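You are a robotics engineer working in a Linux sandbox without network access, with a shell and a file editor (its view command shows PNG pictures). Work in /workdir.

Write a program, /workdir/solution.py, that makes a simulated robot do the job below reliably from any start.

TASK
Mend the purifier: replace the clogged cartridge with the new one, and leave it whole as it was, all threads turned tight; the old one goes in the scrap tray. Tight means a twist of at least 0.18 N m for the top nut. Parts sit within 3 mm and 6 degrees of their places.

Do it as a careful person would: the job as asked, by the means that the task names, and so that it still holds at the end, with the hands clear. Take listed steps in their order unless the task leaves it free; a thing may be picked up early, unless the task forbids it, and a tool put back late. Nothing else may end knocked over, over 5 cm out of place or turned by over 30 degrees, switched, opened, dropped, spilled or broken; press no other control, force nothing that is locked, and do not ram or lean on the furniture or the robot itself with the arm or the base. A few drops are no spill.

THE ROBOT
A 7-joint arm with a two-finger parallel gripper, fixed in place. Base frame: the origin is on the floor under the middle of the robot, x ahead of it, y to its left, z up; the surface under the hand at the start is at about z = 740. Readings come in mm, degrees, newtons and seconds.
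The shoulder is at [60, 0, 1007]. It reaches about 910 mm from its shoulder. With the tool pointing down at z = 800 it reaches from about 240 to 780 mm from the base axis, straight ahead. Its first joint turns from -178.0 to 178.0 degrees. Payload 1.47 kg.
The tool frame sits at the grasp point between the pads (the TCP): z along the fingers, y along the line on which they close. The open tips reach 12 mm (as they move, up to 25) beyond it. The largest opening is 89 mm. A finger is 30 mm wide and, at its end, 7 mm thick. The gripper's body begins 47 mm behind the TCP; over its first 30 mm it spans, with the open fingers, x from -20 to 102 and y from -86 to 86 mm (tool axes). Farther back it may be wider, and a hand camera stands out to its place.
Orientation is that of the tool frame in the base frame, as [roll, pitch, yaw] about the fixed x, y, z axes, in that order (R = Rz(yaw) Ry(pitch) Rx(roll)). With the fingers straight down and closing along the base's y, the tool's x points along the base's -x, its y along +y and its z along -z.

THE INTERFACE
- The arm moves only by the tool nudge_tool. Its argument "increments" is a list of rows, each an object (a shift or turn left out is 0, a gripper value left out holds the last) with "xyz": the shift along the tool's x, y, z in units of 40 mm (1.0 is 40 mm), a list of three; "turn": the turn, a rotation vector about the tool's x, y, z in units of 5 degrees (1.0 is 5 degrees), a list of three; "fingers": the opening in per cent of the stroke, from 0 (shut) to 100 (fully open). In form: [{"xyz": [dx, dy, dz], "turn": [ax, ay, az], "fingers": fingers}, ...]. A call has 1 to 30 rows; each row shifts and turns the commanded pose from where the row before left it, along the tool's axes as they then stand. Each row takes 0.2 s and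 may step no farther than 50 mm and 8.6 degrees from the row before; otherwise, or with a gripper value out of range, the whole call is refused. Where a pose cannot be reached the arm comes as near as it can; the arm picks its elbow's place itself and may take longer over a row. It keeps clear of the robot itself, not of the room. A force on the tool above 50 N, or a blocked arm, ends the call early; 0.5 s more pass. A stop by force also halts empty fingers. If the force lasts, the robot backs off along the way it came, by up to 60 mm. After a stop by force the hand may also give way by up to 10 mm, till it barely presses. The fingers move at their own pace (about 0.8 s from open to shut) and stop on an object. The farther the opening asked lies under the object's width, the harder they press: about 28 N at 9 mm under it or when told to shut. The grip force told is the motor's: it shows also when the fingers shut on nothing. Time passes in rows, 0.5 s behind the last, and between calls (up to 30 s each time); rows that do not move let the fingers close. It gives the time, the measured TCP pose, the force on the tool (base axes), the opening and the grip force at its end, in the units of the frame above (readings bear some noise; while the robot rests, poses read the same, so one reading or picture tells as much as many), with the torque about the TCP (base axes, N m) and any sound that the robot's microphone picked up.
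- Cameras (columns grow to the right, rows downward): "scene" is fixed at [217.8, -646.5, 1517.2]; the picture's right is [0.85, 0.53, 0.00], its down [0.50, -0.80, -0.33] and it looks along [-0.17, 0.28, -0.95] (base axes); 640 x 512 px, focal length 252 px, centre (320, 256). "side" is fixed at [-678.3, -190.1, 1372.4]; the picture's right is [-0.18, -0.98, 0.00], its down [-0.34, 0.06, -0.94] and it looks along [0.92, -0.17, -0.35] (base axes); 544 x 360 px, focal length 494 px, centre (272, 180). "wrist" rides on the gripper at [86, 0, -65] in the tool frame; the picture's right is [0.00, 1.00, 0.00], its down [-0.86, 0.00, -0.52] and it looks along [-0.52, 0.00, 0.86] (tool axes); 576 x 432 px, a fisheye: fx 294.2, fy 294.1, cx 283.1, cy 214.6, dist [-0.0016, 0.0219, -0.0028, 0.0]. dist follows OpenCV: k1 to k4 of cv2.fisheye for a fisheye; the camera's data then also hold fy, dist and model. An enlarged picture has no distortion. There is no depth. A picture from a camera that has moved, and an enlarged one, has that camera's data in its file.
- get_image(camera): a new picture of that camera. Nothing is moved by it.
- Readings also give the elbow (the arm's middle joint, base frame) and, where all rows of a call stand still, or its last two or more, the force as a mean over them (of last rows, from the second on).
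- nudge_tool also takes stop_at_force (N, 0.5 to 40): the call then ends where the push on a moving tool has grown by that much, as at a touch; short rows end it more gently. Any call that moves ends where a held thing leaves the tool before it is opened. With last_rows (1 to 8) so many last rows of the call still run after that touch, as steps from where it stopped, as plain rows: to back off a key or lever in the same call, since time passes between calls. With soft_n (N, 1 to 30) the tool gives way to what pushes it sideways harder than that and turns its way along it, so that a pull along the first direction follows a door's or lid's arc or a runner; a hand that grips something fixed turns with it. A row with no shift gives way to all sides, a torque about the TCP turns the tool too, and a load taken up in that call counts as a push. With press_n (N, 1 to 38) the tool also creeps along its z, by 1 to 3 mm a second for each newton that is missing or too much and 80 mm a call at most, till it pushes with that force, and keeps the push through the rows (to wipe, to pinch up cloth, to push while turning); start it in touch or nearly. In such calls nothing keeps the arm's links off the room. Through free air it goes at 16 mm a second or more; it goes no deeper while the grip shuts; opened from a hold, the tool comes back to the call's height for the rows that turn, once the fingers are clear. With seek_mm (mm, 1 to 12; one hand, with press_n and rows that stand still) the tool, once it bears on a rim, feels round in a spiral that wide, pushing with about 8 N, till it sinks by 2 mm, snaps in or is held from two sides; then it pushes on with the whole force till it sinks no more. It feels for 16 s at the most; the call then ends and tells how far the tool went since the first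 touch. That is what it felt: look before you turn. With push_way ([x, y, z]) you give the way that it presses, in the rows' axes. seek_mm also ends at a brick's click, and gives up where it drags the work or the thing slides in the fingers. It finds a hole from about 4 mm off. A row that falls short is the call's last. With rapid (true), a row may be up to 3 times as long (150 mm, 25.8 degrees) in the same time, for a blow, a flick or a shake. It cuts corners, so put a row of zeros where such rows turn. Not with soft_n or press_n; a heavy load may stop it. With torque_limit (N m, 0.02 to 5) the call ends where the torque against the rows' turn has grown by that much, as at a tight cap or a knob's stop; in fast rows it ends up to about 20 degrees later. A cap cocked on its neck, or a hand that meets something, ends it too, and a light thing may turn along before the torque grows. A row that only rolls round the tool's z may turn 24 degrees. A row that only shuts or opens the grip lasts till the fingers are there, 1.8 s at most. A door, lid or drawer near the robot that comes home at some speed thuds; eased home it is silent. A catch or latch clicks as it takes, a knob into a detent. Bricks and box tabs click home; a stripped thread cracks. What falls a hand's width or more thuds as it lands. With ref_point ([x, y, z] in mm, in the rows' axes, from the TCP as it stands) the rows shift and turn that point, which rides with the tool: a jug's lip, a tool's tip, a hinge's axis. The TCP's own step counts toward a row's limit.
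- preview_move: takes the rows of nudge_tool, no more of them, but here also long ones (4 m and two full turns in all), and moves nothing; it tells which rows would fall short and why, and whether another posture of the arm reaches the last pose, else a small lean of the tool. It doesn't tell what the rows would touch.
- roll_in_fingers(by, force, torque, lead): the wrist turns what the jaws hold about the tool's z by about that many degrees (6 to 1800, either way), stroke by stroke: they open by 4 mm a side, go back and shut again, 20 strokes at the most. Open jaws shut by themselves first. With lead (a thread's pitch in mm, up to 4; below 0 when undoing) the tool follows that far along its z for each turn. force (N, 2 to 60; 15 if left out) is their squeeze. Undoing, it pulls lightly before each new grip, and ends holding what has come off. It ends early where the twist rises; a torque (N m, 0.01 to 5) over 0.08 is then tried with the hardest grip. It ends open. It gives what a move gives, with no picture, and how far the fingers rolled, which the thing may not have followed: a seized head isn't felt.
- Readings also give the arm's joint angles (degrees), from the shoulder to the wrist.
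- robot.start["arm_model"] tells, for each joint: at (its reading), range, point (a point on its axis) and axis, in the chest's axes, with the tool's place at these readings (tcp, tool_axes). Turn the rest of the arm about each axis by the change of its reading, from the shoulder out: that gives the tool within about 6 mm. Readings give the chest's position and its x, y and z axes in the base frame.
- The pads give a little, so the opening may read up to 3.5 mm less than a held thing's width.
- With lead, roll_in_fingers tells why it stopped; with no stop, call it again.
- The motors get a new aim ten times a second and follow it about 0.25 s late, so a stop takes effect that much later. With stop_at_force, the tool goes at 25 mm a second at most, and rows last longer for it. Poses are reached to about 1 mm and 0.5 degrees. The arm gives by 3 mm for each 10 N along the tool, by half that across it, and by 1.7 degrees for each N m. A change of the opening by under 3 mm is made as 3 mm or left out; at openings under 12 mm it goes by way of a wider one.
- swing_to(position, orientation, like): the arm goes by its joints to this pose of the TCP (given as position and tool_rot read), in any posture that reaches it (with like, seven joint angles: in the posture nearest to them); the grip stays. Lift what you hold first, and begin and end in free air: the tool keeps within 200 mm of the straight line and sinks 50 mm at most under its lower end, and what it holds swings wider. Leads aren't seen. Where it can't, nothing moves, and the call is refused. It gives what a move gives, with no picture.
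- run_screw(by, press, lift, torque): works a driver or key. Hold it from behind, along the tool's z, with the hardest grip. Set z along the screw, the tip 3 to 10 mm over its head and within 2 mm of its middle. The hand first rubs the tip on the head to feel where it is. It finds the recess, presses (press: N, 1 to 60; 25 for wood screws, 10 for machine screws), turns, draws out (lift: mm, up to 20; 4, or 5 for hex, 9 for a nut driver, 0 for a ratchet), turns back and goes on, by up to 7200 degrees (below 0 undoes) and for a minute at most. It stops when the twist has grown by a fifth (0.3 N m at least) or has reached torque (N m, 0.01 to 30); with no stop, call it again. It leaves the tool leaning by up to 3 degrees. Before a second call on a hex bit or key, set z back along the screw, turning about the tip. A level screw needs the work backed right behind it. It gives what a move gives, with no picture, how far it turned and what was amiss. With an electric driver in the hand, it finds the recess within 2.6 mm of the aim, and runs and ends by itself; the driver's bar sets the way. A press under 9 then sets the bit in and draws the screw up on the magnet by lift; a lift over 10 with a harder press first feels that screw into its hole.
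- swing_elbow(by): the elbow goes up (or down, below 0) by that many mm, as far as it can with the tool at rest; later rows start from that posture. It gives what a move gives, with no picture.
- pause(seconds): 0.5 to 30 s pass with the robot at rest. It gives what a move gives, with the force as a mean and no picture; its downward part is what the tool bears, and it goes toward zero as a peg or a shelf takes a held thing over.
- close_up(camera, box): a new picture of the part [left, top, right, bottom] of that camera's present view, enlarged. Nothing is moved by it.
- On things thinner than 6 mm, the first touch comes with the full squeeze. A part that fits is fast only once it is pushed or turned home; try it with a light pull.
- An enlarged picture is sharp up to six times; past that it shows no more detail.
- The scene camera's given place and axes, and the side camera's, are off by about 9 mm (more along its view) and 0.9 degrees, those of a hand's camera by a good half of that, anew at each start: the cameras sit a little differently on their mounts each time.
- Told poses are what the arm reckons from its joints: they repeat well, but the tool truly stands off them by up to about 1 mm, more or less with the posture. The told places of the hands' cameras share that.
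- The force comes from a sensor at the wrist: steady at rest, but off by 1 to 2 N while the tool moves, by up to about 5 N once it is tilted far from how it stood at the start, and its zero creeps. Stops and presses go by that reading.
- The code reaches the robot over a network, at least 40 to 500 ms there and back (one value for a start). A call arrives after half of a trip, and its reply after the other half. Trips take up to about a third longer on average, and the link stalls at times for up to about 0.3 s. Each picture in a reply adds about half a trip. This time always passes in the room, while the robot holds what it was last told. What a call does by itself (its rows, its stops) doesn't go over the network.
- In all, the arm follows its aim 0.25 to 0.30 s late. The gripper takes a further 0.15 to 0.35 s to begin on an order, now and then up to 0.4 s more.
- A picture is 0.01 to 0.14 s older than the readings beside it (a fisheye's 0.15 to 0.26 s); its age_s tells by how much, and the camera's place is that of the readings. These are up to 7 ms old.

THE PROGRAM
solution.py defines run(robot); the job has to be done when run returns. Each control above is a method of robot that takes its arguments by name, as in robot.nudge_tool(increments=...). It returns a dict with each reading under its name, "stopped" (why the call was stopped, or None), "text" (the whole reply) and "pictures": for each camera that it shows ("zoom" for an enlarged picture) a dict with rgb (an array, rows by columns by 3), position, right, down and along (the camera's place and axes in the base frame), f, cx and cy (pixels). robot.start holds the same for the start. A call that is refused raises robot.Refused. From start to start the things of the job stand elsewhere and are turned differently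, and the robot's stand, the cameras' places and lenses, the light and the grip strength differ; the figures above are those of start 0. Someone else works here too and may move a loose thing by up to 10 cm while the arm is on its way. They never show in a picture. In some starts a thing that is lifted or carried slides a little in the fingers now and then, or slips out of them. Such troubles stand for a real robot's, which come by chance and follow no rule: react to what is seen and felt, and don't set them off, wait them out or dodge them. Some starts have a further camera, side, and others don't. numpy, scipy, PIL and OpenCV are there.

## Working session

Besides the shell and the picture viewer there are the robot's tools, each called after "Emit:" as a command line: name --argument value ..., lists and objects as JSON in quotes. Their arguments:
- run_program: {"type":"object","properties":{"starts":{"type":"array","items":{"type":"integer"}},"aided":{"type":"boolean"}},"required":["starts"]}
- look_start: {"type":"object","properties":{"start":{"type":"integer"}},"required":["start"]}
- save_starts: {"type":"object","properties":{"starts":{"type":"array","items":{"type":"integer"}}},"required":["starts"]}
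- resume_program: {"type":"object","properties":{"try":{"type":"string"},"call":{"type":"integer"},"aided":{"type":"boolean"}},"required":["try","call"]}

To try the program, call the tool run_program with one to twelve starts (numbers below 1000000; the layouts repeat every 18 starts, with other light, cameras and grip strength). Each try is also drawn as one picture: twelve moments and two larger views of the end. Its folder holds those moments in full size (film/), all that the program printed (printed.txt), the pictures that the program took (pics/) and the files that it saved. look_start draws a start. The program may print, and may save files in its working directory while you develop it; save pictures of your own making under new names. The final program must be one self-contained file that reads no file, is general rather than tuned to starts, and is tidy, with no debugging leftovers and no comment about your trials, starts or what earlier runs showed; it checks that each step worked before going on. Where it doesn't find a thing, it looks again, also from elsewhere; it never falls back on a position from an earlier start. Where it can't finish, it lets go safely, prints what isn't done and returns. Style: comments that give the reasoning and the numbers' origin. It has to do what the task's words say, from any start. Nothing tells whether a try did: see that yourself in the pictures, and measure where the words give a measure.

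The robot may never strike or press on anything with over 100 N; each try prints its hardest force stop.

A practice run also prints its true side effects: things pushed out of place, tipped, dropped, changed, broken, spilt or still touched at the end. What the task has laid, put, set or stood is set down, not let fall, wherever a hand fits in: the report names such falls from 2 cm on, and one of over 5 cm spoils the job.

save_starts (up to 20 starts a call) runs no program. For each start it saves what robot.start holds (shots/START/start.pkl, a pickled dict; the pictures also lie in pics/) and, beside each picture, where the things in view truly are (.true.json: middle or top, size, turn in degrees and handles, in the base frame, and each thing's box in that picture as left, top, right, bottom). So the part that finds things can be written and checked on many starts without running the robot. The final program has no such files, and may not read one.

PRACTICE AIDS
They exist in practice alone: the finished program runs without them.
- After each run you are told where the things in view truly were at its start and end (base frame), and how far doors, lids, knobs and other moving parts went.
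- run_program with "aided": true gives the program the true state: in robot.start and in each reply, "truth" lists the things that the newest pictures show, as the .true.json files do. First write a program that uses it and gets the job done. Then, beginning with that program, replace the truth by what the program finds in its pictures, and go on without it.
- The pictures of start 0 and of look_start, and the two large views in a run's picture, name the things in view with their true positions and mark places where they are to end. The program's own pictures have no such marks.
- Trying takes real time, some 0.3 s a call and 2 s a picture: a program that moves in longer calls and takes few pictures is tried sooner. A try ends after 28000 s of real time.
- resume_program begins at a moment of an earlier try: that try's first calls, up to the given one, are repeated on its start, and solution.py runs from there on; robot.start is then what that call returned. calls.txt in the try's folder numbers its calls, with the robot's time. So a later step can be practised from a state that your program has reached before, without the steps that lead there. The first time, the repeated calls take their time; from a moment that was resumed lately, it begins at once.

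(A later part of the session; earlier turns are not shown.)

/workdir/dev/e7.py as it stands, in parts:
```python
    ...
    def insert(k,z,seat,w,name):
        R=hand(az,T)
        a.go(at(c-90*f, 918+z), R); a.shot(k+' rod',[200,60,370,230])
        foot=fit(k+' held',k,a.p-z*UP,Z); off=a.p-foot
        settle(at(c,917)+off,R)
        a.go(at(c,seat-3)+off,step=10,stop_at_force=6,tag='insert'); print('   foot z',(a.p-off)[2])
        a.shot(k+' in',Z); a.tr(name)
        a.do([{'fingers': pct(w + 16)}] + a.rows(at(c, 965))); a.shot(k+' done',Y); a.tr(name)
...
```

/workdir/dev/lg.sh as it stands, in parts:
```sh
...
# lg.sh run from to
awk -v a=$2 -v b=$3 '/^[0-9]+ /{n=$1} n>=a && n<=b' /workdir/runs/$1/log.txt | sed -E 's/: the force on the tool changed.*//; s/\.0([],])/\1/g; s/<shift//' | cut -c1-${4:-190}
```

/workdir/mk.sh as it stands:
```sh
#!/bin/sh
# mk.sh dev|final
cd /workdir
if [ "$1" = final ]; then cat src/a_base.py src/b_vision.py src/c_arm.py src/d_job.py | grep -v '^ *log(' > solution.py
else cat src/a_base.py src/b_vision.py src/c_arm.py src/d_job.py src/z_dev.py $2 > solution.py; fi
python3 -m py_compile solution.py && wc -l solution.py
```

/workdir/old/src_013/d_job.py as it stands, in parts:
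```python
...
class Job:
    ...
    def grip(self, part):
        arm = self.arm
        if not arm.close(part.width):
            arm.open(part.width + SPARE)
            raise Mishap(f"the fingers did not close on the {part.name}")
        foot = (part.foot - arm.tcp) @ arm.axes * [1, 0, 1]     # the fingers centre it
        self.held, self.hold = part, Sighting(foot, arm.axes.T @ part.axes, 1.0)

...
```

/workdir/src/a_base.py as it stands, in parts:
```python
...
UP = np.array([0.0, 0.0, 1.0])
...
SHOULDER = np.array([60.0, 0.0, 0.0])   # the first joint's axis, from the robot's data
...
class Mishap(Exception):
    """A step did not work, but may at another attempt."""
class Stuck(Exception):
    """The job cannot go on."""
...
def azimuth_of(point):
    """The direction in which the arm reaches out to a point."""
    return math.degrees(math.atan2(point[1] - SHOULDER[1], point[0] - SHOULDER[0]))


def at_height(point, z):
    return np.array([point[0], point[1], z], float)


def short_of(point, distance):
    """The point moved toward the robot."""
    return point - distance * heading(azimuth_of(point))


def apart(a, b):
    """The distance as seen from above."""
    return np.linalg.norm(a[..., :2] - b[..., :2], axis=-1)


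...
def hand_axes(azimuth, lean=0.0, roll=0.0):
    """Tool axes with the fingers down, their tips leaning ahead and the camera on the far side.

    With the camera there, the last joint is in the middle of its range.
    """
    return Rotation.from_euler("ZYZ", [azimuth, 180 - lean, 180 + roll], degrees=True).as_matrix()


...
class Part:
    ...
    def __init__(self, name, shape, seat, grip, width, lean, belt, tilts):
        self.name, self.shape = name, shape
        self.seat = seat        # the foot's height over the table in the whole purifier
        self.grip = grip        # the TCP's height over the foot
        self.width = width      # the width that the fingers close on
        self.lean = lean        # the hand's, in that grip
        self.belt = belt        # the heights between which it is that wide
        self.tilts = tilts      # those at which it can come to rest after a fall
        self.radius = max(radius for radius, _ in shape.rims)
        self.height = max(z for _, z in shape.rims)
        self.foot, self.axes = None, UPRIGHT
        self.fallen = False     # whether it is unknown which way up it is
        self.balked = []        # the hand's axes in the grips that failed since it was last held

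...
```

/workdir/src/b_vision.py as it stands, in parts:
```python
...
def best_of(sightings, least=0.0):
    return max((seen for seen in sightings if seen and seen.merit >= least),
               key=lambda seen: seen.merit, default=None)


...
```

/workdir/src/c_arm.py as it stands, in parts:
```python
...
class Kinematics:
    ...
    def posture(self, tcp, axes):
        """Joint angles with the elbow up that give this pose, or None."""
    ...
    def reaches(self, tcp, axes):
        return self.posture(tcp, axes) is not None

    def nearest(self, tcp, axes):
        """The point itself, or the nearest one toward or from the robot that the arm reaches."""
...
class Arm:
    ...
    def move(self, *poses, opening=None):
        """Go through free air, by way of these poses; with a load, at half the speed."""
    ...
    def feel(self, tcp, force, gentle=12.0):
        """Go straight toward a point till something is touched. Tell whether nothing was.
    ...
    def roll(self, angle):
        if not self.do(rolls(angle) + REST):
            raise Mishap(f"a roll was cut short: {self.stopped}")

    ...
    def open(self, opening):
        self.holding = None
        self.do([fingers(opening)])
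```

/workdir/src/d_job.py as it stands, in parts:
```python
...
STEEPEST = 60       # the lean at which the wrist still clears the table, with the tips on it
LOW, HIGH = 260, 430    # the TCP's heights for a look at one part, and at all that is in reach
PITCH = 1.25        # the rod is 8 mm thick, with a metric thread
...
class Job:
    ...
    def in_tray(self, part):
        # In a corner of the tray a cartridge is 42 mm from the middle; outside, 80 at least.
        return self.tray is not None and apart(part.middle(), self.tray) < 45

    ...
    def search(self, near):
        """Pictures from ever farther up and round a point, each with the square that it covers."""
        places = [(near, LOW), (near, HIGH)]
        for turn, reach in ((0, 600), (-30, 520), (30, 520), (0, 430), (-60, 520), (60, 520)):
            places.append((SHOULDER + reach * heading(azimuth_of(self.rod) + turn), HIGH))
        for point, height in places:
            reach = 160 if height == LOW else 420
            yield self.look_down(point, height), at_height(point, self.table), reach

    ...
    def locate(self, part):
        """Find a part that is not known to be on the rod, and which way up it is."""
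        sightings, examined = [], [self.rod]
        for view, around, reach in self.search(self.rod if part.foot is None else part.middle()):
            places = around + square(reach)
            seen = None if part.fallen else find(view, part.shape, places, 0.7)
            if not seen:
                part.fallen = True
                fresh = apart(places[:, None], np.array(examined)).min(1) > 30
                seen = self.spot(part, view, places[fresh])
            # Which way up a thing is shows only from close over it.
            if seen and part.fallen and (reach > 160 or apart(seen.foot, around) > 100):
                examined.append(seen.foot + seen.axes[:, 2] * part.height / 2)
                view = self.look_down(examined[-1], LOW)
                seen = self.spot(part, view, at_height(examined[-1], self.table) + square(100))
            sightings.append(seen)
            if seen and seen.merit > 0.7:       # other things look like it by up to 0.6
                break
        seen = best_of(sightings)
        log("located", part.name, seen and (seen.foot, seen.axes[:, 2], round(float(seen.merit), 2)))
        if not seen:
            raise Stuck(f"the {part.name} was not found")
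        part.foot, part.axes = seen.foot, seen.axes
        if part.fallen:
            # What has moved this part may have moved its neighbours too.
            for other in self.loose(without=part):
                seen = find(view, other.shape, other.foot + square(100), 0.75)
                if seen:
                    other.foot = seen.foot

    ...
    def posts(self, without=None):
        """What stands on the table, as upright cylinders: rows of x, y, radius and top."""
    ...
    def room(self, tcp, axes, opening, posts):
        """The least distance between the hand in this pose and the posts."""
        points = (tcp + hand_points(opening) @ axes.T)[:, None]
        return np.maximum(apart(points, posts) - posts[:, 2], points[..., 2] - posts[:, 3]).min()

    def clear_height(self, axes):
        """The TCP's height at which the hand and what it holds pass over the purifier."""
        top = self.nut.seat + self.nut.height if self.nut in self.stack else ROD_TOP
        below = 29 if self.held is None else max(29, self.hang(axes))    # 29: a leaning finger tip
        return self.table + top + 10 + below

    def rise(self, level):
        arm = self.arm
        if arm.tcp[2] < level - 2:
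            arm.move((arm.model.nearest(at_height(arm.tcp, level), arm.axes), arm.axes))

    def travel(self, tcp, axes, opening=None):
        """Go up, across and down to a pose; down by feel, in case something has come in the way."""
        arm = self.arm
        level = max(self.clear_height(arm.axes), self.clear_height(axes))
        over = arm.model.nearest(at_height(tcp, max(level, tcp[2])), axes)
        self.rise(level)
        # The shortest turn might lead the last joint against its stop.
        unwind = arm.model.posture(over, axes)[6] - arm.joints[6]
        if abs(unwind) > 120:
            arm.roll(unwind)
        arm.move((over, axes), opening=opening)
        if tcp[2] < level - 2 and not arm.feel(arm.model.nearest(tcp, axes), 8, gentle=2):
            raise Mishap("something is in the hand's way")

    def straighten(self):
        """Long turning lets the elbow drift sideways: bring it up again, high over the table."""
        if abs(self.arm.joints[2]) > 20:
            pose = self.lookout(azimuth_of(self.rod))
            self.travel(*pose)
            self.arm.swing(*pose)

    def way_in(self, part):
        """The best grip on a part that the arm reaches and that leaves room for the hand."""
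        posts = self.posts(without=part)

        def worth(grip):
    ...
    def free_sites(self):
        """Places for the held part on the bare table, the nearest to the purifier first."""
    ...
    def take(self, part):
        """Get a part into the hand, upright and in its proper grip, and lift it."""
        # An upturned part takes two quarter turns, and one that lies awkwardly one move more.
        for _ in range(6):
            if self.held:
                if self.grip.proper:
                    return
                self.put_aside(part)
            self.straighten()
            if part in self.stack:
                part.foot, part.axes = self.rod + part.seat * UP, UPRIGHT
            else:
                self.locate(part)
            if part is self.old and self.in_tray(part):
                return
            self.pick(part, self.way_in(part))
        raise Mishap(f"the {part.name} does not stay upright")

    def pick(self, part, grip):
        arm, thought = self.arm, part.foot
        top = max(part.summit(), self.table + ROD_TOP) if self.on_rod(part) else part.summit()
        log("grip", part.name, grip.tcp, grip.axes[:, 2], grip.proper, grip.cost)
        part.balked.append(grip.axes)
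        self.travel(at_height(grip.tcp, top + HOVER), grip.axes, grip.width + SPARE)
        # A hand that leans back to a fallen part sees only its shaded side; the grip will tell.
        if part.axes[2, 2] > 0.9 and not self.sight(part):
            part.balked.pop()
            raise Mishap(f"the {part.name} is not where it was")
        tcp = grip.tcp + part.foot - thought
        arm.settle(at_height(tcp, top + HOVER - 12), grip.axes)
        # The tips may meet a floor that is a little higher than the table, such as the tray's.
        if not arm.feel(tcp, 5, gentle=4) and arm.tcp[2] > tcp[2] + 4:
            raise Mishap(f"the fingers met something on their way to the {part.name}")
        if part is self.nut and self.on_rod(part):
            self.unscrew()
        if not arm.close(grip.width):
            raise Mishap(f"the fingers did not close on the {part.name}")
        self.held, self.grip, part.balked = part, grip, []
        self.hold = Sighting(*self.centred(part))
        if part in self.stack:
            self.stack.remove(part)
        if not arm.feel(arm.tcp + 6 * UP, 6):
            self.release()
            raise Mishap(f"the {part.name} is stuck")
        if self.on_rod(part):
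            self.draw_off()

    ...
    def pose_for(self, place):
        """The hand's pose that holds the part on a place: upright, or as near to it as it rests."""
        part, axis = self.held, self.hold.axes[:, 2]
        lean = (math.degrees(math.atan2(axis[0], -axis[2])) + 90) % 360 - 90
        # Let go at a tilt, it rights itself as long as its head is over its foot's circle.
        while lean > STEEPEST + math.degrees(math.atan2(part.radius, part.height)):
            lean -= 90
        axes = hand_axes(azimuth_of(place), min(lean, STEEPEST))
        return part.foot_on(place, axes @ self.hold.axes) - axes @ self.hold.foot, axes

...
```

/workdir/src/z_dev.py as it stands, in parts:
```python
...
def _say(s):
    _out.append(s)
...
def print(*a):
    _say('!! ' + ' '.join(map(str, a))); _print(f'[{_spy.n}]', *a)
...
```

```bash
cd /workdir && for s in 0 2 3 8 9 15 16; do echo "== $s"; grep -E 'SABOTAGE press|located press|grip press|gap press|!! press' runs/022_start$s/log.txt | sed -E 's/array//g' | head -16 | cut -c1-150; grep -oE 'press \[[^;]*T[0-9]+' runs/022_start$s/log.txt | uniq | head -5; done
```

```text
== 0
  grip pressure plate [ 465.5 -464.5  889.7] [ 0.3 -0.4 -0.9] True 0.00
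  SABOTAGE pressure plate [ 205.5 -484.5  738.7] turn 22 lean 95 roll 0
!! pressure plate: a move was cut short: stopped in row 16: the arm was blocked; the commanded pose is now the measured one
  gap pressure plate -0.19
  located pressure plate (([ 205.7, -483.7,  738.7]), ([0., 0., 1.]), 0.9)
  grip pressure plate [ 205.7 -483.7  773.7] [ 0.1 -0.5 -0.9] True 0.00
  gap pressure plate -0.30
== 2
  grip pressure plate [658.4 -50.8 890.5] [ 0.5 -0.  -0.9] True 0.00
  SABOTAGE pressure plate [ 438.4 -410.8  739.5] turn -24 lean 95 roll 160
!! pressure plate: dropped on purpose
  located pressure plate (([ 479.6, -477.2,  739.5]), ([0., 0., 1.]), 0.96)
  grip pressure plate [ 479.6 -477.2  774.5] [ 0.3 -0.4 -0.9] True 0.00
  gap pressure plate 0.06
  located pressure plate (([ 497.5, -251.5,  739.5]), ([0., 0., 1.]), 0.99)
  grip pressure plate [ 497.5 -251.5  774.5] [ 0.4 -0.2 -0.9] True 0.00
  gap pressure plate -0.14
== 3
  grip pressure plate [ 606.4 -323.3  890.5] [ 0.4 -0.3 -0.9] True 0.00
  SABOTAGE pressure plate [ 366.4 -423.3  739.5] turn 19 lean 95 roll 0
!! pressure plate: dropped on purpose
  located pressure plate (([ 462.4, -494. ,  759.5]), ([ 0., -0., -1.]), 0.93)
  grip pressure plate [ 458.  -491.4  768.6] [ 0.4 -0.2 -0.9] False 10.00
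  gap pressure plate 0.07
  located pressure plate (([587.1, -43.1, 759.5]), ([ 0., -0., -1.]), 1.0)
  grip pressure plate [593.6 -43.6 768.8] [-0.5  0.  -0.9] False 0.00
  gap pressure plate 0.24
  located pressure plate (([622.5, -45.4, 759.5]), ([ 0., -0., -1.]), 1.0)
  grip pressure plate [628.8 -43.7 768.8] [-0.5 -0.1 -0.9] False 1.00
!! pressure plate: the fingers did not close on the pressure plate
  located pressure plate (([673.6,  -1.6, 759.5]), ([ 0., -0., -1.]), 1.0)
  grip pressure plate [676.9   4.1 768.8] [-0.3 -0.4 -0.9] False 3.00
  gap pressure plate 1.23
  located pressure plate (([626.1, -42.5, 759.5]), ([ 0., -0., -1.]), 1.0)
press [462.0, -494.0, 750.0] T180
press [623.0, -46.0, 750.0] T180
press [674.0, -2.0, 750.0] T180
press [626.0, -43.0, 750.0] T180
press [623.0, -50.0, 750.0] T180
== 8
  grip pressure plate [ 607.1 -249.5  889.9] [ 0.5 -0.2 -0.9] True 0.00
  SABOTAGE pressure plate [ 367.1 -369.5  738.9] turn 44 lean -50 roll 0
!! pressure plate: dropped on purpose
  located pressure plate (([ 362.2, -410.3,  761. ]), ([ 0.6,  0.6, -0.6]), 0.86)
  grip pressure plate [ 366.7 -405.5  768.3] [-0.3 -0.4 -0.9] False 0
  gap pressure plate 5.70
  located pressure plate (([ 423.7, -400.3,  738.9]), ([0., 0., 1.]), 0.84)
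  grip pressure plate [ 423.7 -400.3  773.9] [ 0.3 -0.4 -0.9] True 0.00
  gap pressure plate 2.26
  located pressure plate (([ 426.5, -410.3,  738.9]), ([0., 0., 1.]), 0.9)
  grip pressure plate [ 426.5 -410.3  773.9] [ 0.3 -0.4 -0.9] True 0.00
  gap pressure plate -0.04
press [369.0, -404.0, 756.0] T125
press [378.0, -354.0, 929.0] T1
== 9
  grip pressure plate [ 395.4 -535.8  891. ] [ 0.3 -0.4 -0.9] True 0.00
  SABOTAGE pressure plate [  55.4 -515.8  740. ] turn 25 lean 95 roll -90
!! pressure plate: dropped on purpose
  located pressure plate (([ 130.3, -715.9,  740. ]), ([0., 0., 1.]), 0.9)
  grip pressure plate [ 130.3 -715.9  775. ] [ 0.  -0.5 -0.9] True 0.00
  gap pressure plate -0.46
  located pressure plate (([ 135.2, -554.8,  740. ]), ([0., 0., 1.]), 0.85)
  grip pressure plate [ 135.2 -554.8  775. ] [ 0.1 -0.5 -0.9] True 0.00
  gap pressure plate 0.22
== 15
  grip pressure plate [607.7 394.9 890.2] [ 0.4  0.3 -0.9] True 0.00
  SABOTAGE pressure plate [647.7  34.9 739.2] turn -23 lean 95 roll 0
!! pressure plate: dropped on purpose
  located pressure plate (([768. , -35.9, 739.2]), ([0., 0., 1.]), 0.98)
  grip pressure plate [768.  -35.9 774.2] [ 0.5 -0.  -0.9] True 0.00
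!! pressure plate: it slipped out of the fingers
  located pressure plate (([768.4, -40.6, 739.2]), ([0., 0., 1.]), 0.95)
  grip pressure plate [768.4 -40.6 774.2] [ 0.5 -0.  -0.9] True 0.00
!! pressure plate: it slipped out of the fingers
  located pressure plate (([770.6, -39.7, 739.2]), ([0., 0., 1.]), 0.93)
  grip pressure plate [770.6 -39.7 774.2] [ 0.5 -0.  -0.9] True 0.00
  gap pressure plate 1.43
  located pressure plate (([606.1, 116.1, 739.2]), ([0., 0., 1.]), 0.95)
  grip pressure plate [606.1 116.1 774.2] [ 0.5  0.1 -0.9] True 0.00
  gap pressure plate -0.17
== 16
  grip pressure plate [658.7 200.  890.2] [ 0.5  0.2 -0.9] True 0.00
  SABOTAGE pressure plate [ 538.7 -180.   739.2] turn -20 lean 95 roll 90
!! pressure plate: dropped on purpose
  located pressure plate (([ 561.5, -111.1,  759.2]), ([ 0., -0., -1.]), 1.0)
  grip pressure plate [ 561.2 -117.7  768.5] [ 0.   0.5 -0.9] False 4.00
!! pressure plate: it slipped out of the fingers
  located pressure plate (([476.8,  70.4, 759.2]), ([ 0., -0., -1.]), 1.0)
  grip pressure plate [481.1  75.4 768.5] [-0.3 -0.4 -0.9] False 2.00
  gap pressure plate 2.22
  located pressure plate (([362.9, 471.9, 759.2]), ([ 0., -0., -1.]), 1.0)
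  grip pressure plate [366.4 477.4 768.5] [-0.3 -0.4 -0.9] False 0.00
  gap pressure plate 1.11
  located pressure plate (([355.3, 473.7, 759.2]), ([ 0., -0., -1.]), 0.94)
  grip pressure plate [358.7 479.3 768.5] [-0.3 -0.4 -0.9] False 0.00
  gap pressure plate 1.65
  located pressure plate (([357.3, 475.6, 759.2]), ([ 0., -0., -1.]), 0.99)
press [561.0, -111.0, 750.0] T180
press [477.0, 70.0, 750.0] T180
press [362.0, 471.0, 750.0] T180
press [354.0, 473.0, 750.0] T180
press [356.0, 475.0, 750.0] T180
```

```bash
cd /workdir && for s in 0 1 2 3 4 5 8 9 10 12 15 16; do echo "== $s"; grep -E 'SABOTAGE|located|^!!|grip ' runs/022_start$s/log.txt | grep -v 'press' | sed -E 's/array//g; s/\(\(\[[^]]*\]\), //; s/  grip ([a-z ]+)\[.*\] (True|False).*/g:\2/; s/  located ([a-z]+ ?[a-z]*) \(\[ *[-0-9. ]+, *[-0-9. ]+, *([-0-9. ]+)\]\), ([0-9.]+)\)/L(\2,\3)/; s/  SABOTAGE ([a-z ]+)\[.*/\n DROP \1/; s/!! .*dropped on purpose//; s/!! [a-z ]*: (.{0,30}).*/!\1!/' | tr '\n' ' ' | sed 's/ DROP/\n DROP/g' | cut -c1-420; echo; done
```

```text
== 0
g:True  
 DROP top nut   L(-1.,0.99) g:False L(0. ,0.94) g:False L(1.,1.0) g:True g:True  
 DROP housing   L(0.,0.81) g:False L(1.,1.0) g:True g:True  
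 DROP clogged cartridge   L(0. ,0.99) g:False L(1.,1.0) g:True L(1.,0.96) g:True  
 DROP new cartridge   L(0. ,0.99) g:False L(0.,0.99) g:False L(1.,0.96) g:True L(1.,1.0) g:True L(1.,1.0) g:True L(1.,1.0) !! The purifier is mended. 

== 1
g:True  
 DROP top nut   L(0. ,0.97) g:False L(1.,1.0) g:True g:True  
 DROP housing   L(0. ,0.78) g:False L(1.,1.0) g:True 

== 2
g:True  
 DROP top nut   L(0. ,0.96) g:False L(1.,1.0) g:True g:True  
 DROP housing   L(0. ,0.9) g:False !it slipped out of the fingers! L(0. ,0.89) g:False L(1.,1.0) g:True !it slipped out of the fingers! L(1.,1.0) g:True g:True  
 DROP clogged cartridge   L(0. ,0.97) g:False L(1.,0.99) g:True L(1.,0.96) g:True  
 DROP new cartridge   L(-0. ,1.0) g:False !it slipped out of the fingers! L(0. ,0.98) g:False L(0. ,1.0) g:False L(1.,0.88) g:True L(1.,1.0) g:True !it slipped out of the fingers! L(1.,0.97) g:True L(1.,1.0) g:True L(1.,1.0) !! The purifier is mended. 

== 3
g:True  
 DROP top nut   L(-1.,0.91) g:False L(0. ,0.94) g:False L(1.,0.92) g:True g:True  
 DROP housing   L(0. ,0.77) g:False L(1.,0.93) g:True 

== 4
g:True  
 DROP top nut   L(1.,0.96) g:True g:True  
 DROP housing   L(0. ,0.53) g:False !the fingers met something on t!   located housing None 

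== 5
g:True  
 DROP top nut   L(-0. ,0.75) g:False !it slipped out of the fingers! L(1.,0.85) g:True g:True  
 DROP housing   L(-0. ,0.67) g:False !a move was cut short: stopped ! L(-0. ,0.67) g:False !a move was cut short: stopped ! L(-0. ,0.66) g:False !a move was cut short: stopped ! L(-0. ,0.71) g:False !something is in the hand's way! L(-0. ,0.66) g:False !a move was cut short: stopped ! L(-0. ,0.67) g:False !a move was cut short: stopped ! L(-0. ,0.7) g:False !a move was cut short: stopped ! L(-0. ,0.67) g:False !a mov

== 8
g:True  
 DROP top nut   L(1.,1.0) g:True g:True  
 DROP housing   L(0. ,0.73) g:False L(1.,0.93) g:True !it slipped out of the fingers! L(-0. ,0.95) g:False L(0. ,0.82) g:False L(0. ,0.79) g:False L(1.,0.95) g:True g:True  
 DROP clogged cartridge   L(-0. ,0.99) g:False L(1.,0.86) g:True !it slipped out of the fingers! L(-0. ,0.76) g:False L(1.,0.96) g:True L(1.,0.91) g:True  
 DROP new cartridge   L(0.,0.85) g:False L(1.,0.88) g:True L(1.,0.94) g:True L(1.,1.0) g:True L(1.,1.0) !! The purifier is mended. 

== 9
g:True  
 DROP top nut   L(-1.,1.0) g:False L(0. ,0.93) g:False L(1.,1.0) g:True g:True  
 DROP housing   L(0.,0.78) g:False L(1.,0.99) g:True g:True  
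 DROP clogged cartridge   L(-0.,0.96) g:False L(1.,1.0) g:True L(1.,0.96) g:True  
 DROP new cartridge   L(0. ,1.0) g:False L(1.,0.99) g:True L(1.,0.97) g:True L(1.,1.0) g:True L(1.,0.97) !! The purifier is mended. 

== 10
g:True  
 DROP top nut   L(-1.,0.89) g:False L(-1.,0.94) g:False L(0. ,0.92) g:False L(1.,1.0) g:True g:True  
 DROP housing   L(0. ,0.73) g:False L(1.,0.99) g:True 

== 12
g:True  
 DROP top nut   L(-0.,0.79) g:False !the top nut does not stand whe! L(-0. ,0.98) g:False L(1.,1.0) g:True g:True  
 DROP housing   L(0. ,0.79) g:False L(1.,0.99) g:True 

== 15
g:True  
 DROP top nut  !a move was cut short: stopped ! g:True  
 DROP housing   L(0. ,0.91) g:False L(1.,0.98) g:True g:True  
 DROP clogged cartridge   L(0.,0.97) g:False L(1.,0.95) g:True L(1.,0.94) g:True  
 DROP new cartridge   L(0. ,1.0) g:False L(1.,0.96) g:True L(1.,0.98) g:True L(1.,1.0) g:True L(1.,0.99) !! The purifier is mended. 

== 16
g:True  
 DROP top nut  !it slipped out of the fingers! L(-1.,0.96) g:False L(0. ,0.97) g:False L(1.,0.97) g:True g:True  
 DROP housing   L(0. ,0.79) g:False L(0. ,0.75) g:False L(1.,0.93) g:True g:True  
 DROP clogged cartridge   L(-0. ,0.95) g:False L(1.,1.0) g:True L(1.,1.0) g:True  
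 DROP new cartridge   L(0. ,0.99) g:False !it slipped out of the fingers! L(-0.,0.77) g:False !it slipped out of the fingers! L(-0. ,1.0) g:False L(-0. ,1.0) g:False !it slipped out of the fingers! L(-0. ,1.0) g:False L(-0. ,1.0) g:False L(1.,1.0) g:True !it slipped out of the fingers! L(1.,0.95) g:True L(1.,0.92) g:True !the housing did not go down ov! L(1.,0.98) g:True L(1.,1.0) g:True L(1.,0.96) !! The purifier is
```

```bash
cd /workdir && python3 - <<'EOF'
import pickle
for s in (0,2,8,9,15,16):
    st,calls=pickle.load(open(f'runs/022_start{s}/calls.pkl','rb'))
    seq={}
    for i,(name,kw,r,who) in enumerate(calls):
        for t in r.get('truth',[]) if name in('get_image','close_up') else []:
            if 'cartr' in t['name']:
                L=seq.setdefault(t['name'],[]); v=round((t.get('tilt') or 0)/10)*10
                if not L or L[-1][1]!=v: L.append((i+1,v))
    print(s,seq)
print([t for t in calls[-1][2]['truth'] if 'cartr' in t['name']])
EOF
ls dev
```

```text
0 {'new cartridge': [(3, 0), (243, 90), (292, 180)], 'clogged cartridge': [(3, 0), (185, 90), (198, 0)]}
2 {'new cartridge': [(3, 0), (269, 90), (319, 180)], 'clogged cartridge': [(3, 0), (211, 90), (225, 0)]}
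8 {'new cartridge': [(3, 0), (340, 90), (369, 180)], 'clogged cartridge': [(3, 0), (249, 90), (262, 0), (283, 90), (297, 0)]}
9 {'new cartridge': [(3, 0), (267, 90), (282, 180)], 'clogged cartridge': [(3, 0), (207, 90), (220, 180)]}
15 {'new cartridge': [(3, 0), (254, 90), (267, 0)], 'clogged cartridge': [(3, 0), (186, 90), (223, 180)]}
16 {'new cartridge': [(3, 0), (403, 90), (493, 180)], 'clogged cartridge': [(3, 0), (346, 90), (359, 0)]}
[{'name': 'new cartridge', 'centre': [658.0, 201.0, 818.0], 'size': [50.0, 50.0, 76.0], 'yaw': -84.0, 'tilt': 180, 'foot_top_z': [780.0, 856.0]}, {'name': 'clogged cartridge', 'centre': [657.0, 490.0, 782.0], 'size': [50.0, 50.0, 76.0], 'yaw': 68.0, 'tilt': 0, 'foot_top_z': [744.0, 820.0]}]
cal.py
col.py
e1.py
e2.py
e3.py
e4.py
e5.py
e6.py
e7.py
e8.py
fallen.pkl
geo.py
k2.py
kin.py
lg.sh
lib.py
lib2.py
lq.sh
m.py
marks.py
ms.py
pic.py
rec.pkl
rec.py
reg.py
replay.py
survey.pkl
t1.py
t2.py
t3.py
t4.py
t5.py
t6.py
t7.py
v.py
vis.py
x1.py
x2.py
x3.py
```

```bash
cd /workdir && cat dev/pic.py | head -30; python3 - <<'EOF'
import pickle
st,calls=pickle.load(open('runs/022_start0/calls.pkl','rb'))
for i,(name,kw,r,who) in enumerate(calls):
    if name in('get_image','close_up') and 228<i+1<306: print(i+1,name,who[:3],[ (t['name'][:5],t.get('tilt')) for t in r['truth'] if 'new' in t['name']])
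EOF
```

```text
# pic.py out.png size run:call[:x0,y0,x1,y1] ...
import sys,pickle,numpy as np,cv2
from PIL import Image
out,size=sys.argv[1],int(sys.argv[2]); tiles=[]; cache={}
for spec in sys.argv[3:]:
    p=spec.split(':')
    if p[0] not in cache: cache={p[0]:pickle.load(open(f'/workdir/runs/{p[0]}/calls.pkl','rb'))[1]}
    im=list(cache[p[0]][int(p[1])-1][2]['pictures'].values())[0]['rgb']
    if len(p)>2:
        x0,y0,x1,y1=map(int,p[2].split(',')); im=im[y0:y1,x0:x1]
    k=size/max(im.shape[:2]); im=cv2.resize(im,None,fx=k,fy=k,interpolation=cv2.INTER_AREA if k<1 else cv2.INTER_CUBIC)
    t=np.zeros((size,size,3),np.uint8); t[:im.shape[0],:im.shape[1]]=(255*(im[:size,:size]/255.)**0.75).astype(np.uint8)
    cv2.putText(t,spec.split('_')[-1][:14],(3,14),0,0.45,(255,255,0),1); tiles.append(t)
n=min(len(tiles),1300//size)
while len(tiles)%n: tiles.append(tiles[0]*0)
Image.fromarray(np.vstack([np.hstack(tiles[i:i+n]) for i in range(0,len(tiles),n)])).save(out)
243 get_image ['wide', 'look_down', 'search'] [('new c', 90)]
262 get_image ['wide', 'look_down', 'search'] [('new c', 90)]
282 get_image ['wide', 'look_down', 'search'] []
285 close_up ['zoom', 'sight', 'pick'] []
292 close_up ['zoom', 'thread_on', 'f'] [('new c', 180)]
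293 close_up ['zoom', 'check_hold', 'thread_on'] [('new c', 180)]
300 close_up ['zoom', 'sight', 'thread_on'] [('new c', 180)]
303 get_image ['wide', 'look_down', 'search'] [('new c', 180)]
```

```bash
cd /workdir && python3 - <<'EOF'
import pickle
for run in ('020_start0',):
    st,calls=pickle.load(open(f'runs/{run}/calls.pkl','rb'))
    print([(i+1,who[1:3]) for i,(name,kw,r,who) in enumerate(calls) if name in('get_image','close_up') and 84<i+1<112])
EOF
python3 dev/pic.py /tmp/p.png 420 022_start0:285 022_start0:293 022_start0:300 022_start0:243 022_start0:262 022_start0:282
```

```text
[(89, ['sight', 'set_down']), (92, ['look_down', 'search']), (95, ['sight', 'pick']), (102, ['thread_on', 'shift']), (103, ['check_hold', 'thread_on']), (111, ['sight', 'thread_on'])]
```

```bash
cd /workdir && python3 dev/pic.py /tmp/p.png 420 020_start0:95 020_start0:103 020_start0:111 022_start0:285 022_start0:293 022_start0:300 022_start0:243:150,60,430,340 022_start0:262:150,60,430,340 022_start9:267:150,60,430,340
```

```text
(no output)
```

View /tmp/p.png

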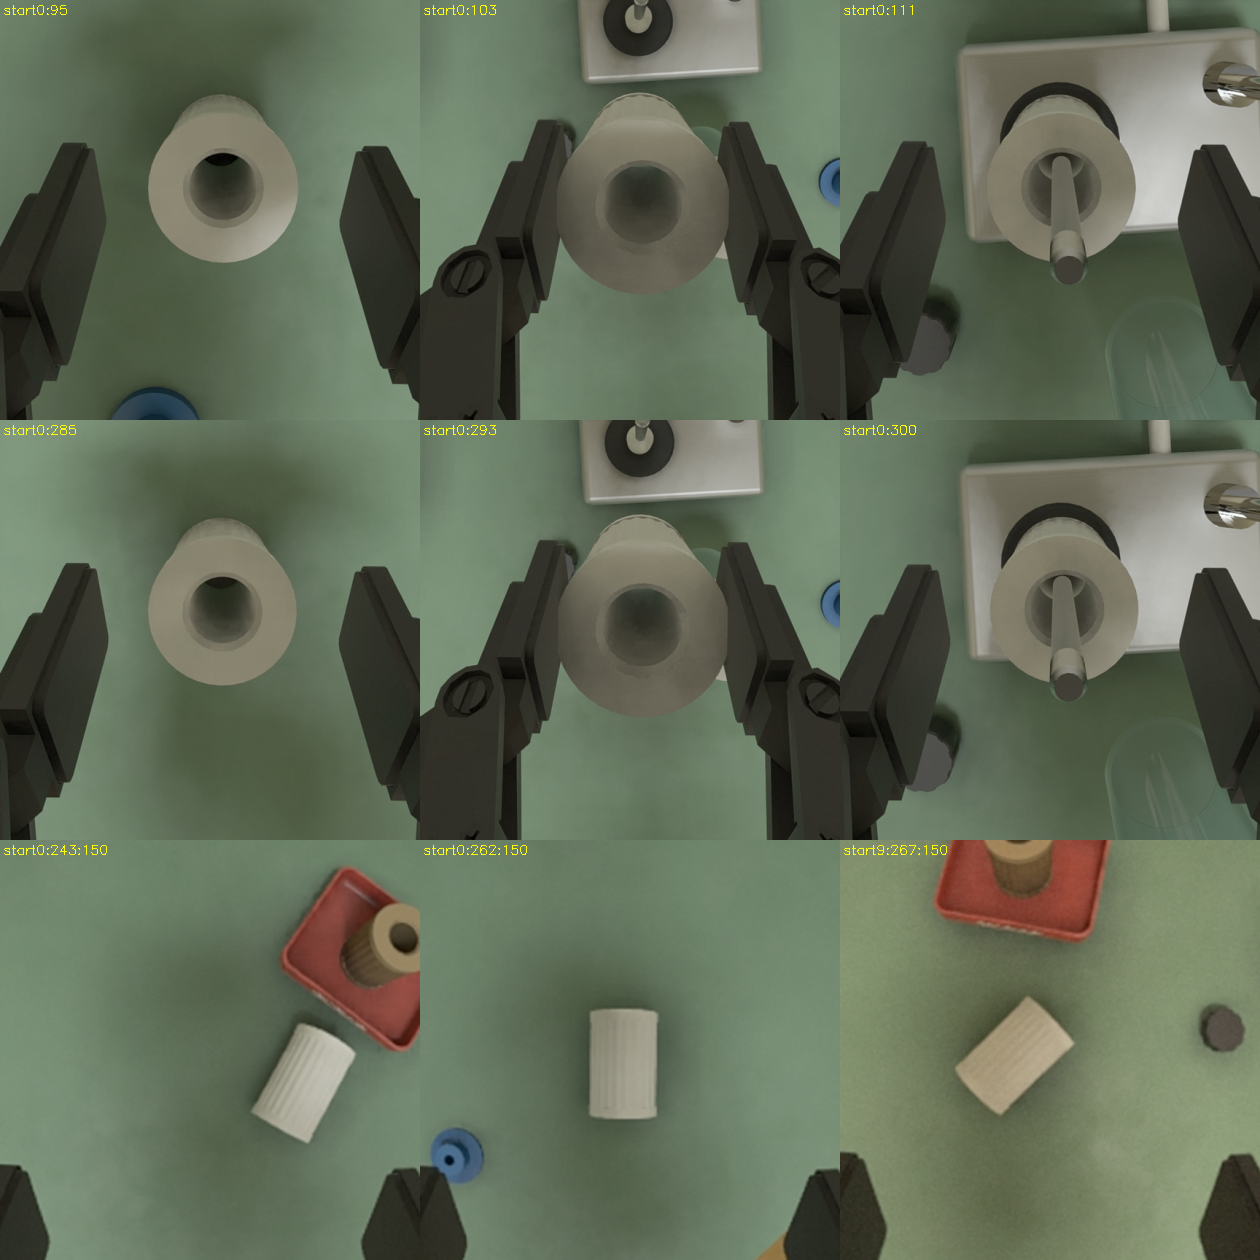

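```bash
cd /workdir && grep -c 'roll<travel' runs/02[01]_start*/log.txt | tr '\n' ' '; echo; python3 - <<'EOF'
import pickle,glob
import numpy as np
for f in sorted(glob.glob('runs/020_start[0-3]/calls.pkl')):
    st,calls=pickle.load(open(f,'rb'))
    print(f,[(n[:4],[round(r['joint angles'][k]) for k in (2,6)]) for n,kw,r,who in calls if n in('roll_in_fingers','swing_to')])
    print(st['arm_model']['range'])
EOF
grep -l 'move<swing' runs/02[012]_start*/log.txt | tr '\n' ' '
```

```text
runs/020_start0/log.txt:1 runs/020_start1/log.txt:1 runs/020_start2/log.txt:1 runs/020_start3/log.txt:1 runs/020_start4/log.txt:1 runs/020_start5/log.txt:1 runs/021_start10/log.txt:1 runs/021_start11/log.txt:1 runs/021_start12/log.txt:1 runs/021_start13/log.txt:1 runs/021_start14/log.txt:1 runs/021_start15/log.txt:1 runs/021_start16/log.txt:1 runs/021_start17/log.txt:1 runs/021_start6/log.txt:1 runs/021_start7/log.txt:1 runs/021_start8/log.txt:1 runs/021_start9/log.txt:1 
runs/020_start0/calls.pkl [('swin', [0, 0]), ('roll', [13, -166]), ('roll', [9, -158]), ('roll', [9, -158]), ('swin', [-1, 1]), ('swin', [-1, 0]), ('roll', [-42, 157]), ('roll', [-43, 156]), ('roll', [-11, -24]), ('roll', [-12, -23])]
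[[-175.0, 175.0], [-116.0, 118.0], [-175.0, 175.0], [-3.0, 181.0], [-175.0, 175.0], [-95.0, 178.0], [-175.0, 175.0]]
runs/020_start1/calls.pkl [('swin', [0, 0]), ('roll', [13, -157]), ('roll', [12, -157]), ('roll', [11, -158]), ('swin', [0, 0]), ('swin', [0, 0]), ('roll', [-28, 153]), ('roll', [-31, 154]), ('roll', [-4, -32]), ('roll', [-4, -31])]
[[-175.0, 175.0], [-116.0, 118.0], [-175.0, 175.0], [-3.0, 181.0], [-175.0, 175.0], [-95.0, 178.0], [-175.0, 175.0]]
runs/020_start2/calls.pkl [('swin', [0, 0]), ('roll', [25, -162]), ('roll', [25, -162]), ('roll', [25, -162]), ('roll', [-27, 161]), ('roll', [-28, 161]), ('roll', [2, -23]), ('roll', [2, -21])]
[[-175.0, 175.0], [-116.0, 118.0], [-175.0, 175.0], [-3.0, 181.0], [-175.0, 175.0], [-95.0, 178.0], [-175.0, 175.0]]
runs/020_start3/calls.pkl [('swin', [-1, 0]), ('roll', [21, -163]), ('roll', [18, -163]), ('roll', [18, -165]), ('swin', [-1, 0]), ('roll', [-37, 158]), ('roll', [-37, 158]), ('roll', [-3, -32]), ('roll', [-4, -27])]
[[-175.0, 175.0], [-116.0, 118.0], [-175.0, 175.0], [-3.0, 181.0], [-175.0, 175.0], [-95.0, 178.0], [-175.0, 175.0]]
```

```bash
cd /workdir && python3 - <<'EOF'
p='src/d_job.py'; s=open(p).read()
def rep(a,b):
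    global s
    assert s.count(a)==1,(s.count(a),a)
    s=s.replace(a,b)
rep('''        """Go up, across and down to a pose; down by feel, in case something has come in the way."""
        arm = self.arm
        level = max(self.clear_height(arm.axes), self.clear_height(axes))
        over = arm.model.nearest(at_height(tcp, max(level, tcp[2])), axes)
        self.rise(level)
        # The shortest turn might lead the last joint against its stop.
        unwind = arm.model.posture(over, axes)[6] - arm.joints[6]
        if abs(unwind) > 120:
            arm.roll(unwind)
        arm.move((over, axes), opening=opening)
        if tcp[2] < level - 2 and not arm.feel(arm.model.nearest(tcp, axes), 8, gentle=2):
            raise Mishap("something is in the hand's way")
''','''        """Go up, across and down to a pose; down by feel, in case something has come in the way.

        A part that has fallen may have rolled to a wall. The hand then turns only near the robot,
        and also goes out from there by feel.
        """
        def drawn_in(point, turn):
            return arm.model.nearest(short_of(point, max(0, apart(point, SHOULDER) - NEAR)), turn)

        arm = self.arm
        level = max(self.clear_height(arm.axes), self.clear_height(axes))
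        marks = [arm.model.nearest(at_height(tcp, z), axes) for z in (max(level, tcp[2]), tcp[2])]
        self.rise(level)
        if any(part.fallen for part in self.parts):
            arm.move((drawn_in(arm.tcp, arm.axes), arm.axes))
            marks.insert(0, drawn_in(marks[0], axes))
        # The shortest turn might lead the last joint against its stop.
        unwind = arm.model.posture(marks[0], axes)[6] - arm.joints[6]
        if abs(unwind) > 90:
            arm.roll(unwind)
        arm.move((marks[0], axes), opening=opening)
        for last, mark in zip(marks, marks[1:]):
            if np.linalg.norm(mark - last) > 3 and not arm.feel(mark, 8, gentle=2):
                raise Mishap("something is in the hand's way")
''')
rep('''LOW, HIGH = 260, 430 ''','''NEAR = 500          # within this reach the hand can turn any way and stay over the work's own place
LOW, HIGH = 260, 430 ''')
rep('''((0, 600), (-30, 520), (30, 520), (0, 430), (-60, 520), (60, 520))''','''((0, 600), (-30, 520), (-60, 520), (0, 430), (30, 520), (60, 520))''')
rep('''            if seen and seen.merit > 0.7:       # other things look like it by up to 0.6
                break
        seen = best_of(sightings)
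''','''            if seen and seen.merit > 0.7:
                break
        seen = best_of(sightings, 0.6)      # other things look like it by up to that much
''')
rep('''            if part is self.old and self.in_tray(part):
                return
            self.pick(part, self.way_in(part))
        raise Mishap(f"the {part.name} does not stay upright")
''','''            if part is self.old and self.in_tray(part):
                part.fallen = False
                return
            self.pick(part, self.way_in(part))
        raise Stuck(f"the {part.name} does not stay upright")
''')
rep('''        self.held, self.grip, part.balked = part, grip, []
''','''        self.held, self.grip = part, grip
        part.fallen, part.balked = not grip.proper, []
''')
rep('''        # Let go at a tilt, it rights itself as long as its head is over its foot's circle.
        while lean > STEEPEST + math.degrees(math.atan2(part.radius, part.height)):
            lean -= 90
''','''        # Let go at a tilt, it rights itself as long as its head is over its foot's circle.
        # Otherwise it is laid to rest on its side, from where another grip can stand it up.
        while lean > STEEPEST + math.degrees(math.atan2(part.radius, part.height)):
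            lean -= part.tilts[0]
''')
open(p,'w').write(s)
p='src/a_base.py'; s=open(p).read()
rep('''        self.fallen = False     # whether it is unknown which way up it is
''','''        self.fallen = False     # whether it may have fallen, and is not yet upright again
''')
open(p,'w').write(s)
EOF
cat > dev/x4.py <<'EOF'

# sabotage: plate only (both ways), plus one other part per start
_shift = Job.shift
def _sab_shift(job, part, deliver):
    arm = job.arm
    if not hasattr(job, 'rng'):
        job.rng = np.random.default_rng(int(abs(job.robot.start['pictures']['scene']['position'][0]) * 10) + 7)
        job.victim = [job.nut, job.housing, job.old, job.new][job.rng.integers(4)]
    rng = job.rng
    todo = [part is job.plate or part is job.victim and (deliver == job.thread_on or part is job.old)]
    def f(part):
        if todo[0]:
            todo[0] = False
            sites = [s for _, s in zip(range(6), job.free_sites()) if apart(s, job.rod) > 190]
            for _ in range(200):
                if not sites: break
                site = sites[rng.integers(len(sites))]; az = azimuth_of(site)
                if rng.random() < 0.5: turn, lean, roll, h = rng.uniform(-20, 20), 88, rng.choice([0, 90, -90, 160]), 125
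                else: turn, lean, roll, h = rng.uniform(-160, 160), -50, 0, 95
                if part is job.housing: h += 20
                ax = hand_axes(az + turn, lean); p = site + h * UP
                if arm.model.reaches(p, ax) and arm.model.reaches(p + 140 * UP, ax) and job.room(p, ax, 88, job.posts()) > 30 and abs(arm.model.posture(p, ax)[5]) < 125:
                    mid = hand_axes(az + turn, lean / 3)
                    if not arm.model.reaches(p + 160 * UP, mid): continue
                    _say(f'  SABOTAGE {part.name} {site} turn {turn:.0f} lean {lean} roll {roll}')
                    job.travel(p + 160 * UP, mid); arm.move((p + 140 * UP, ax), (p, ax))
                    if roll: arm.roll(roll)
                    arm.open(88); arm.move((p + 140 * UP, arm.axes))
                    if roll: arm.roll(-roll)
                    arm.move((p + 160 * UP, mid))
                    raise Mishap('dropped on purpose')
        deliver(part)
    _shift(job, part, f)
Job.shift = _sab_shift
EOF
./mk.sh dev dev/x4.py
```

```text
1472 solution.py
```

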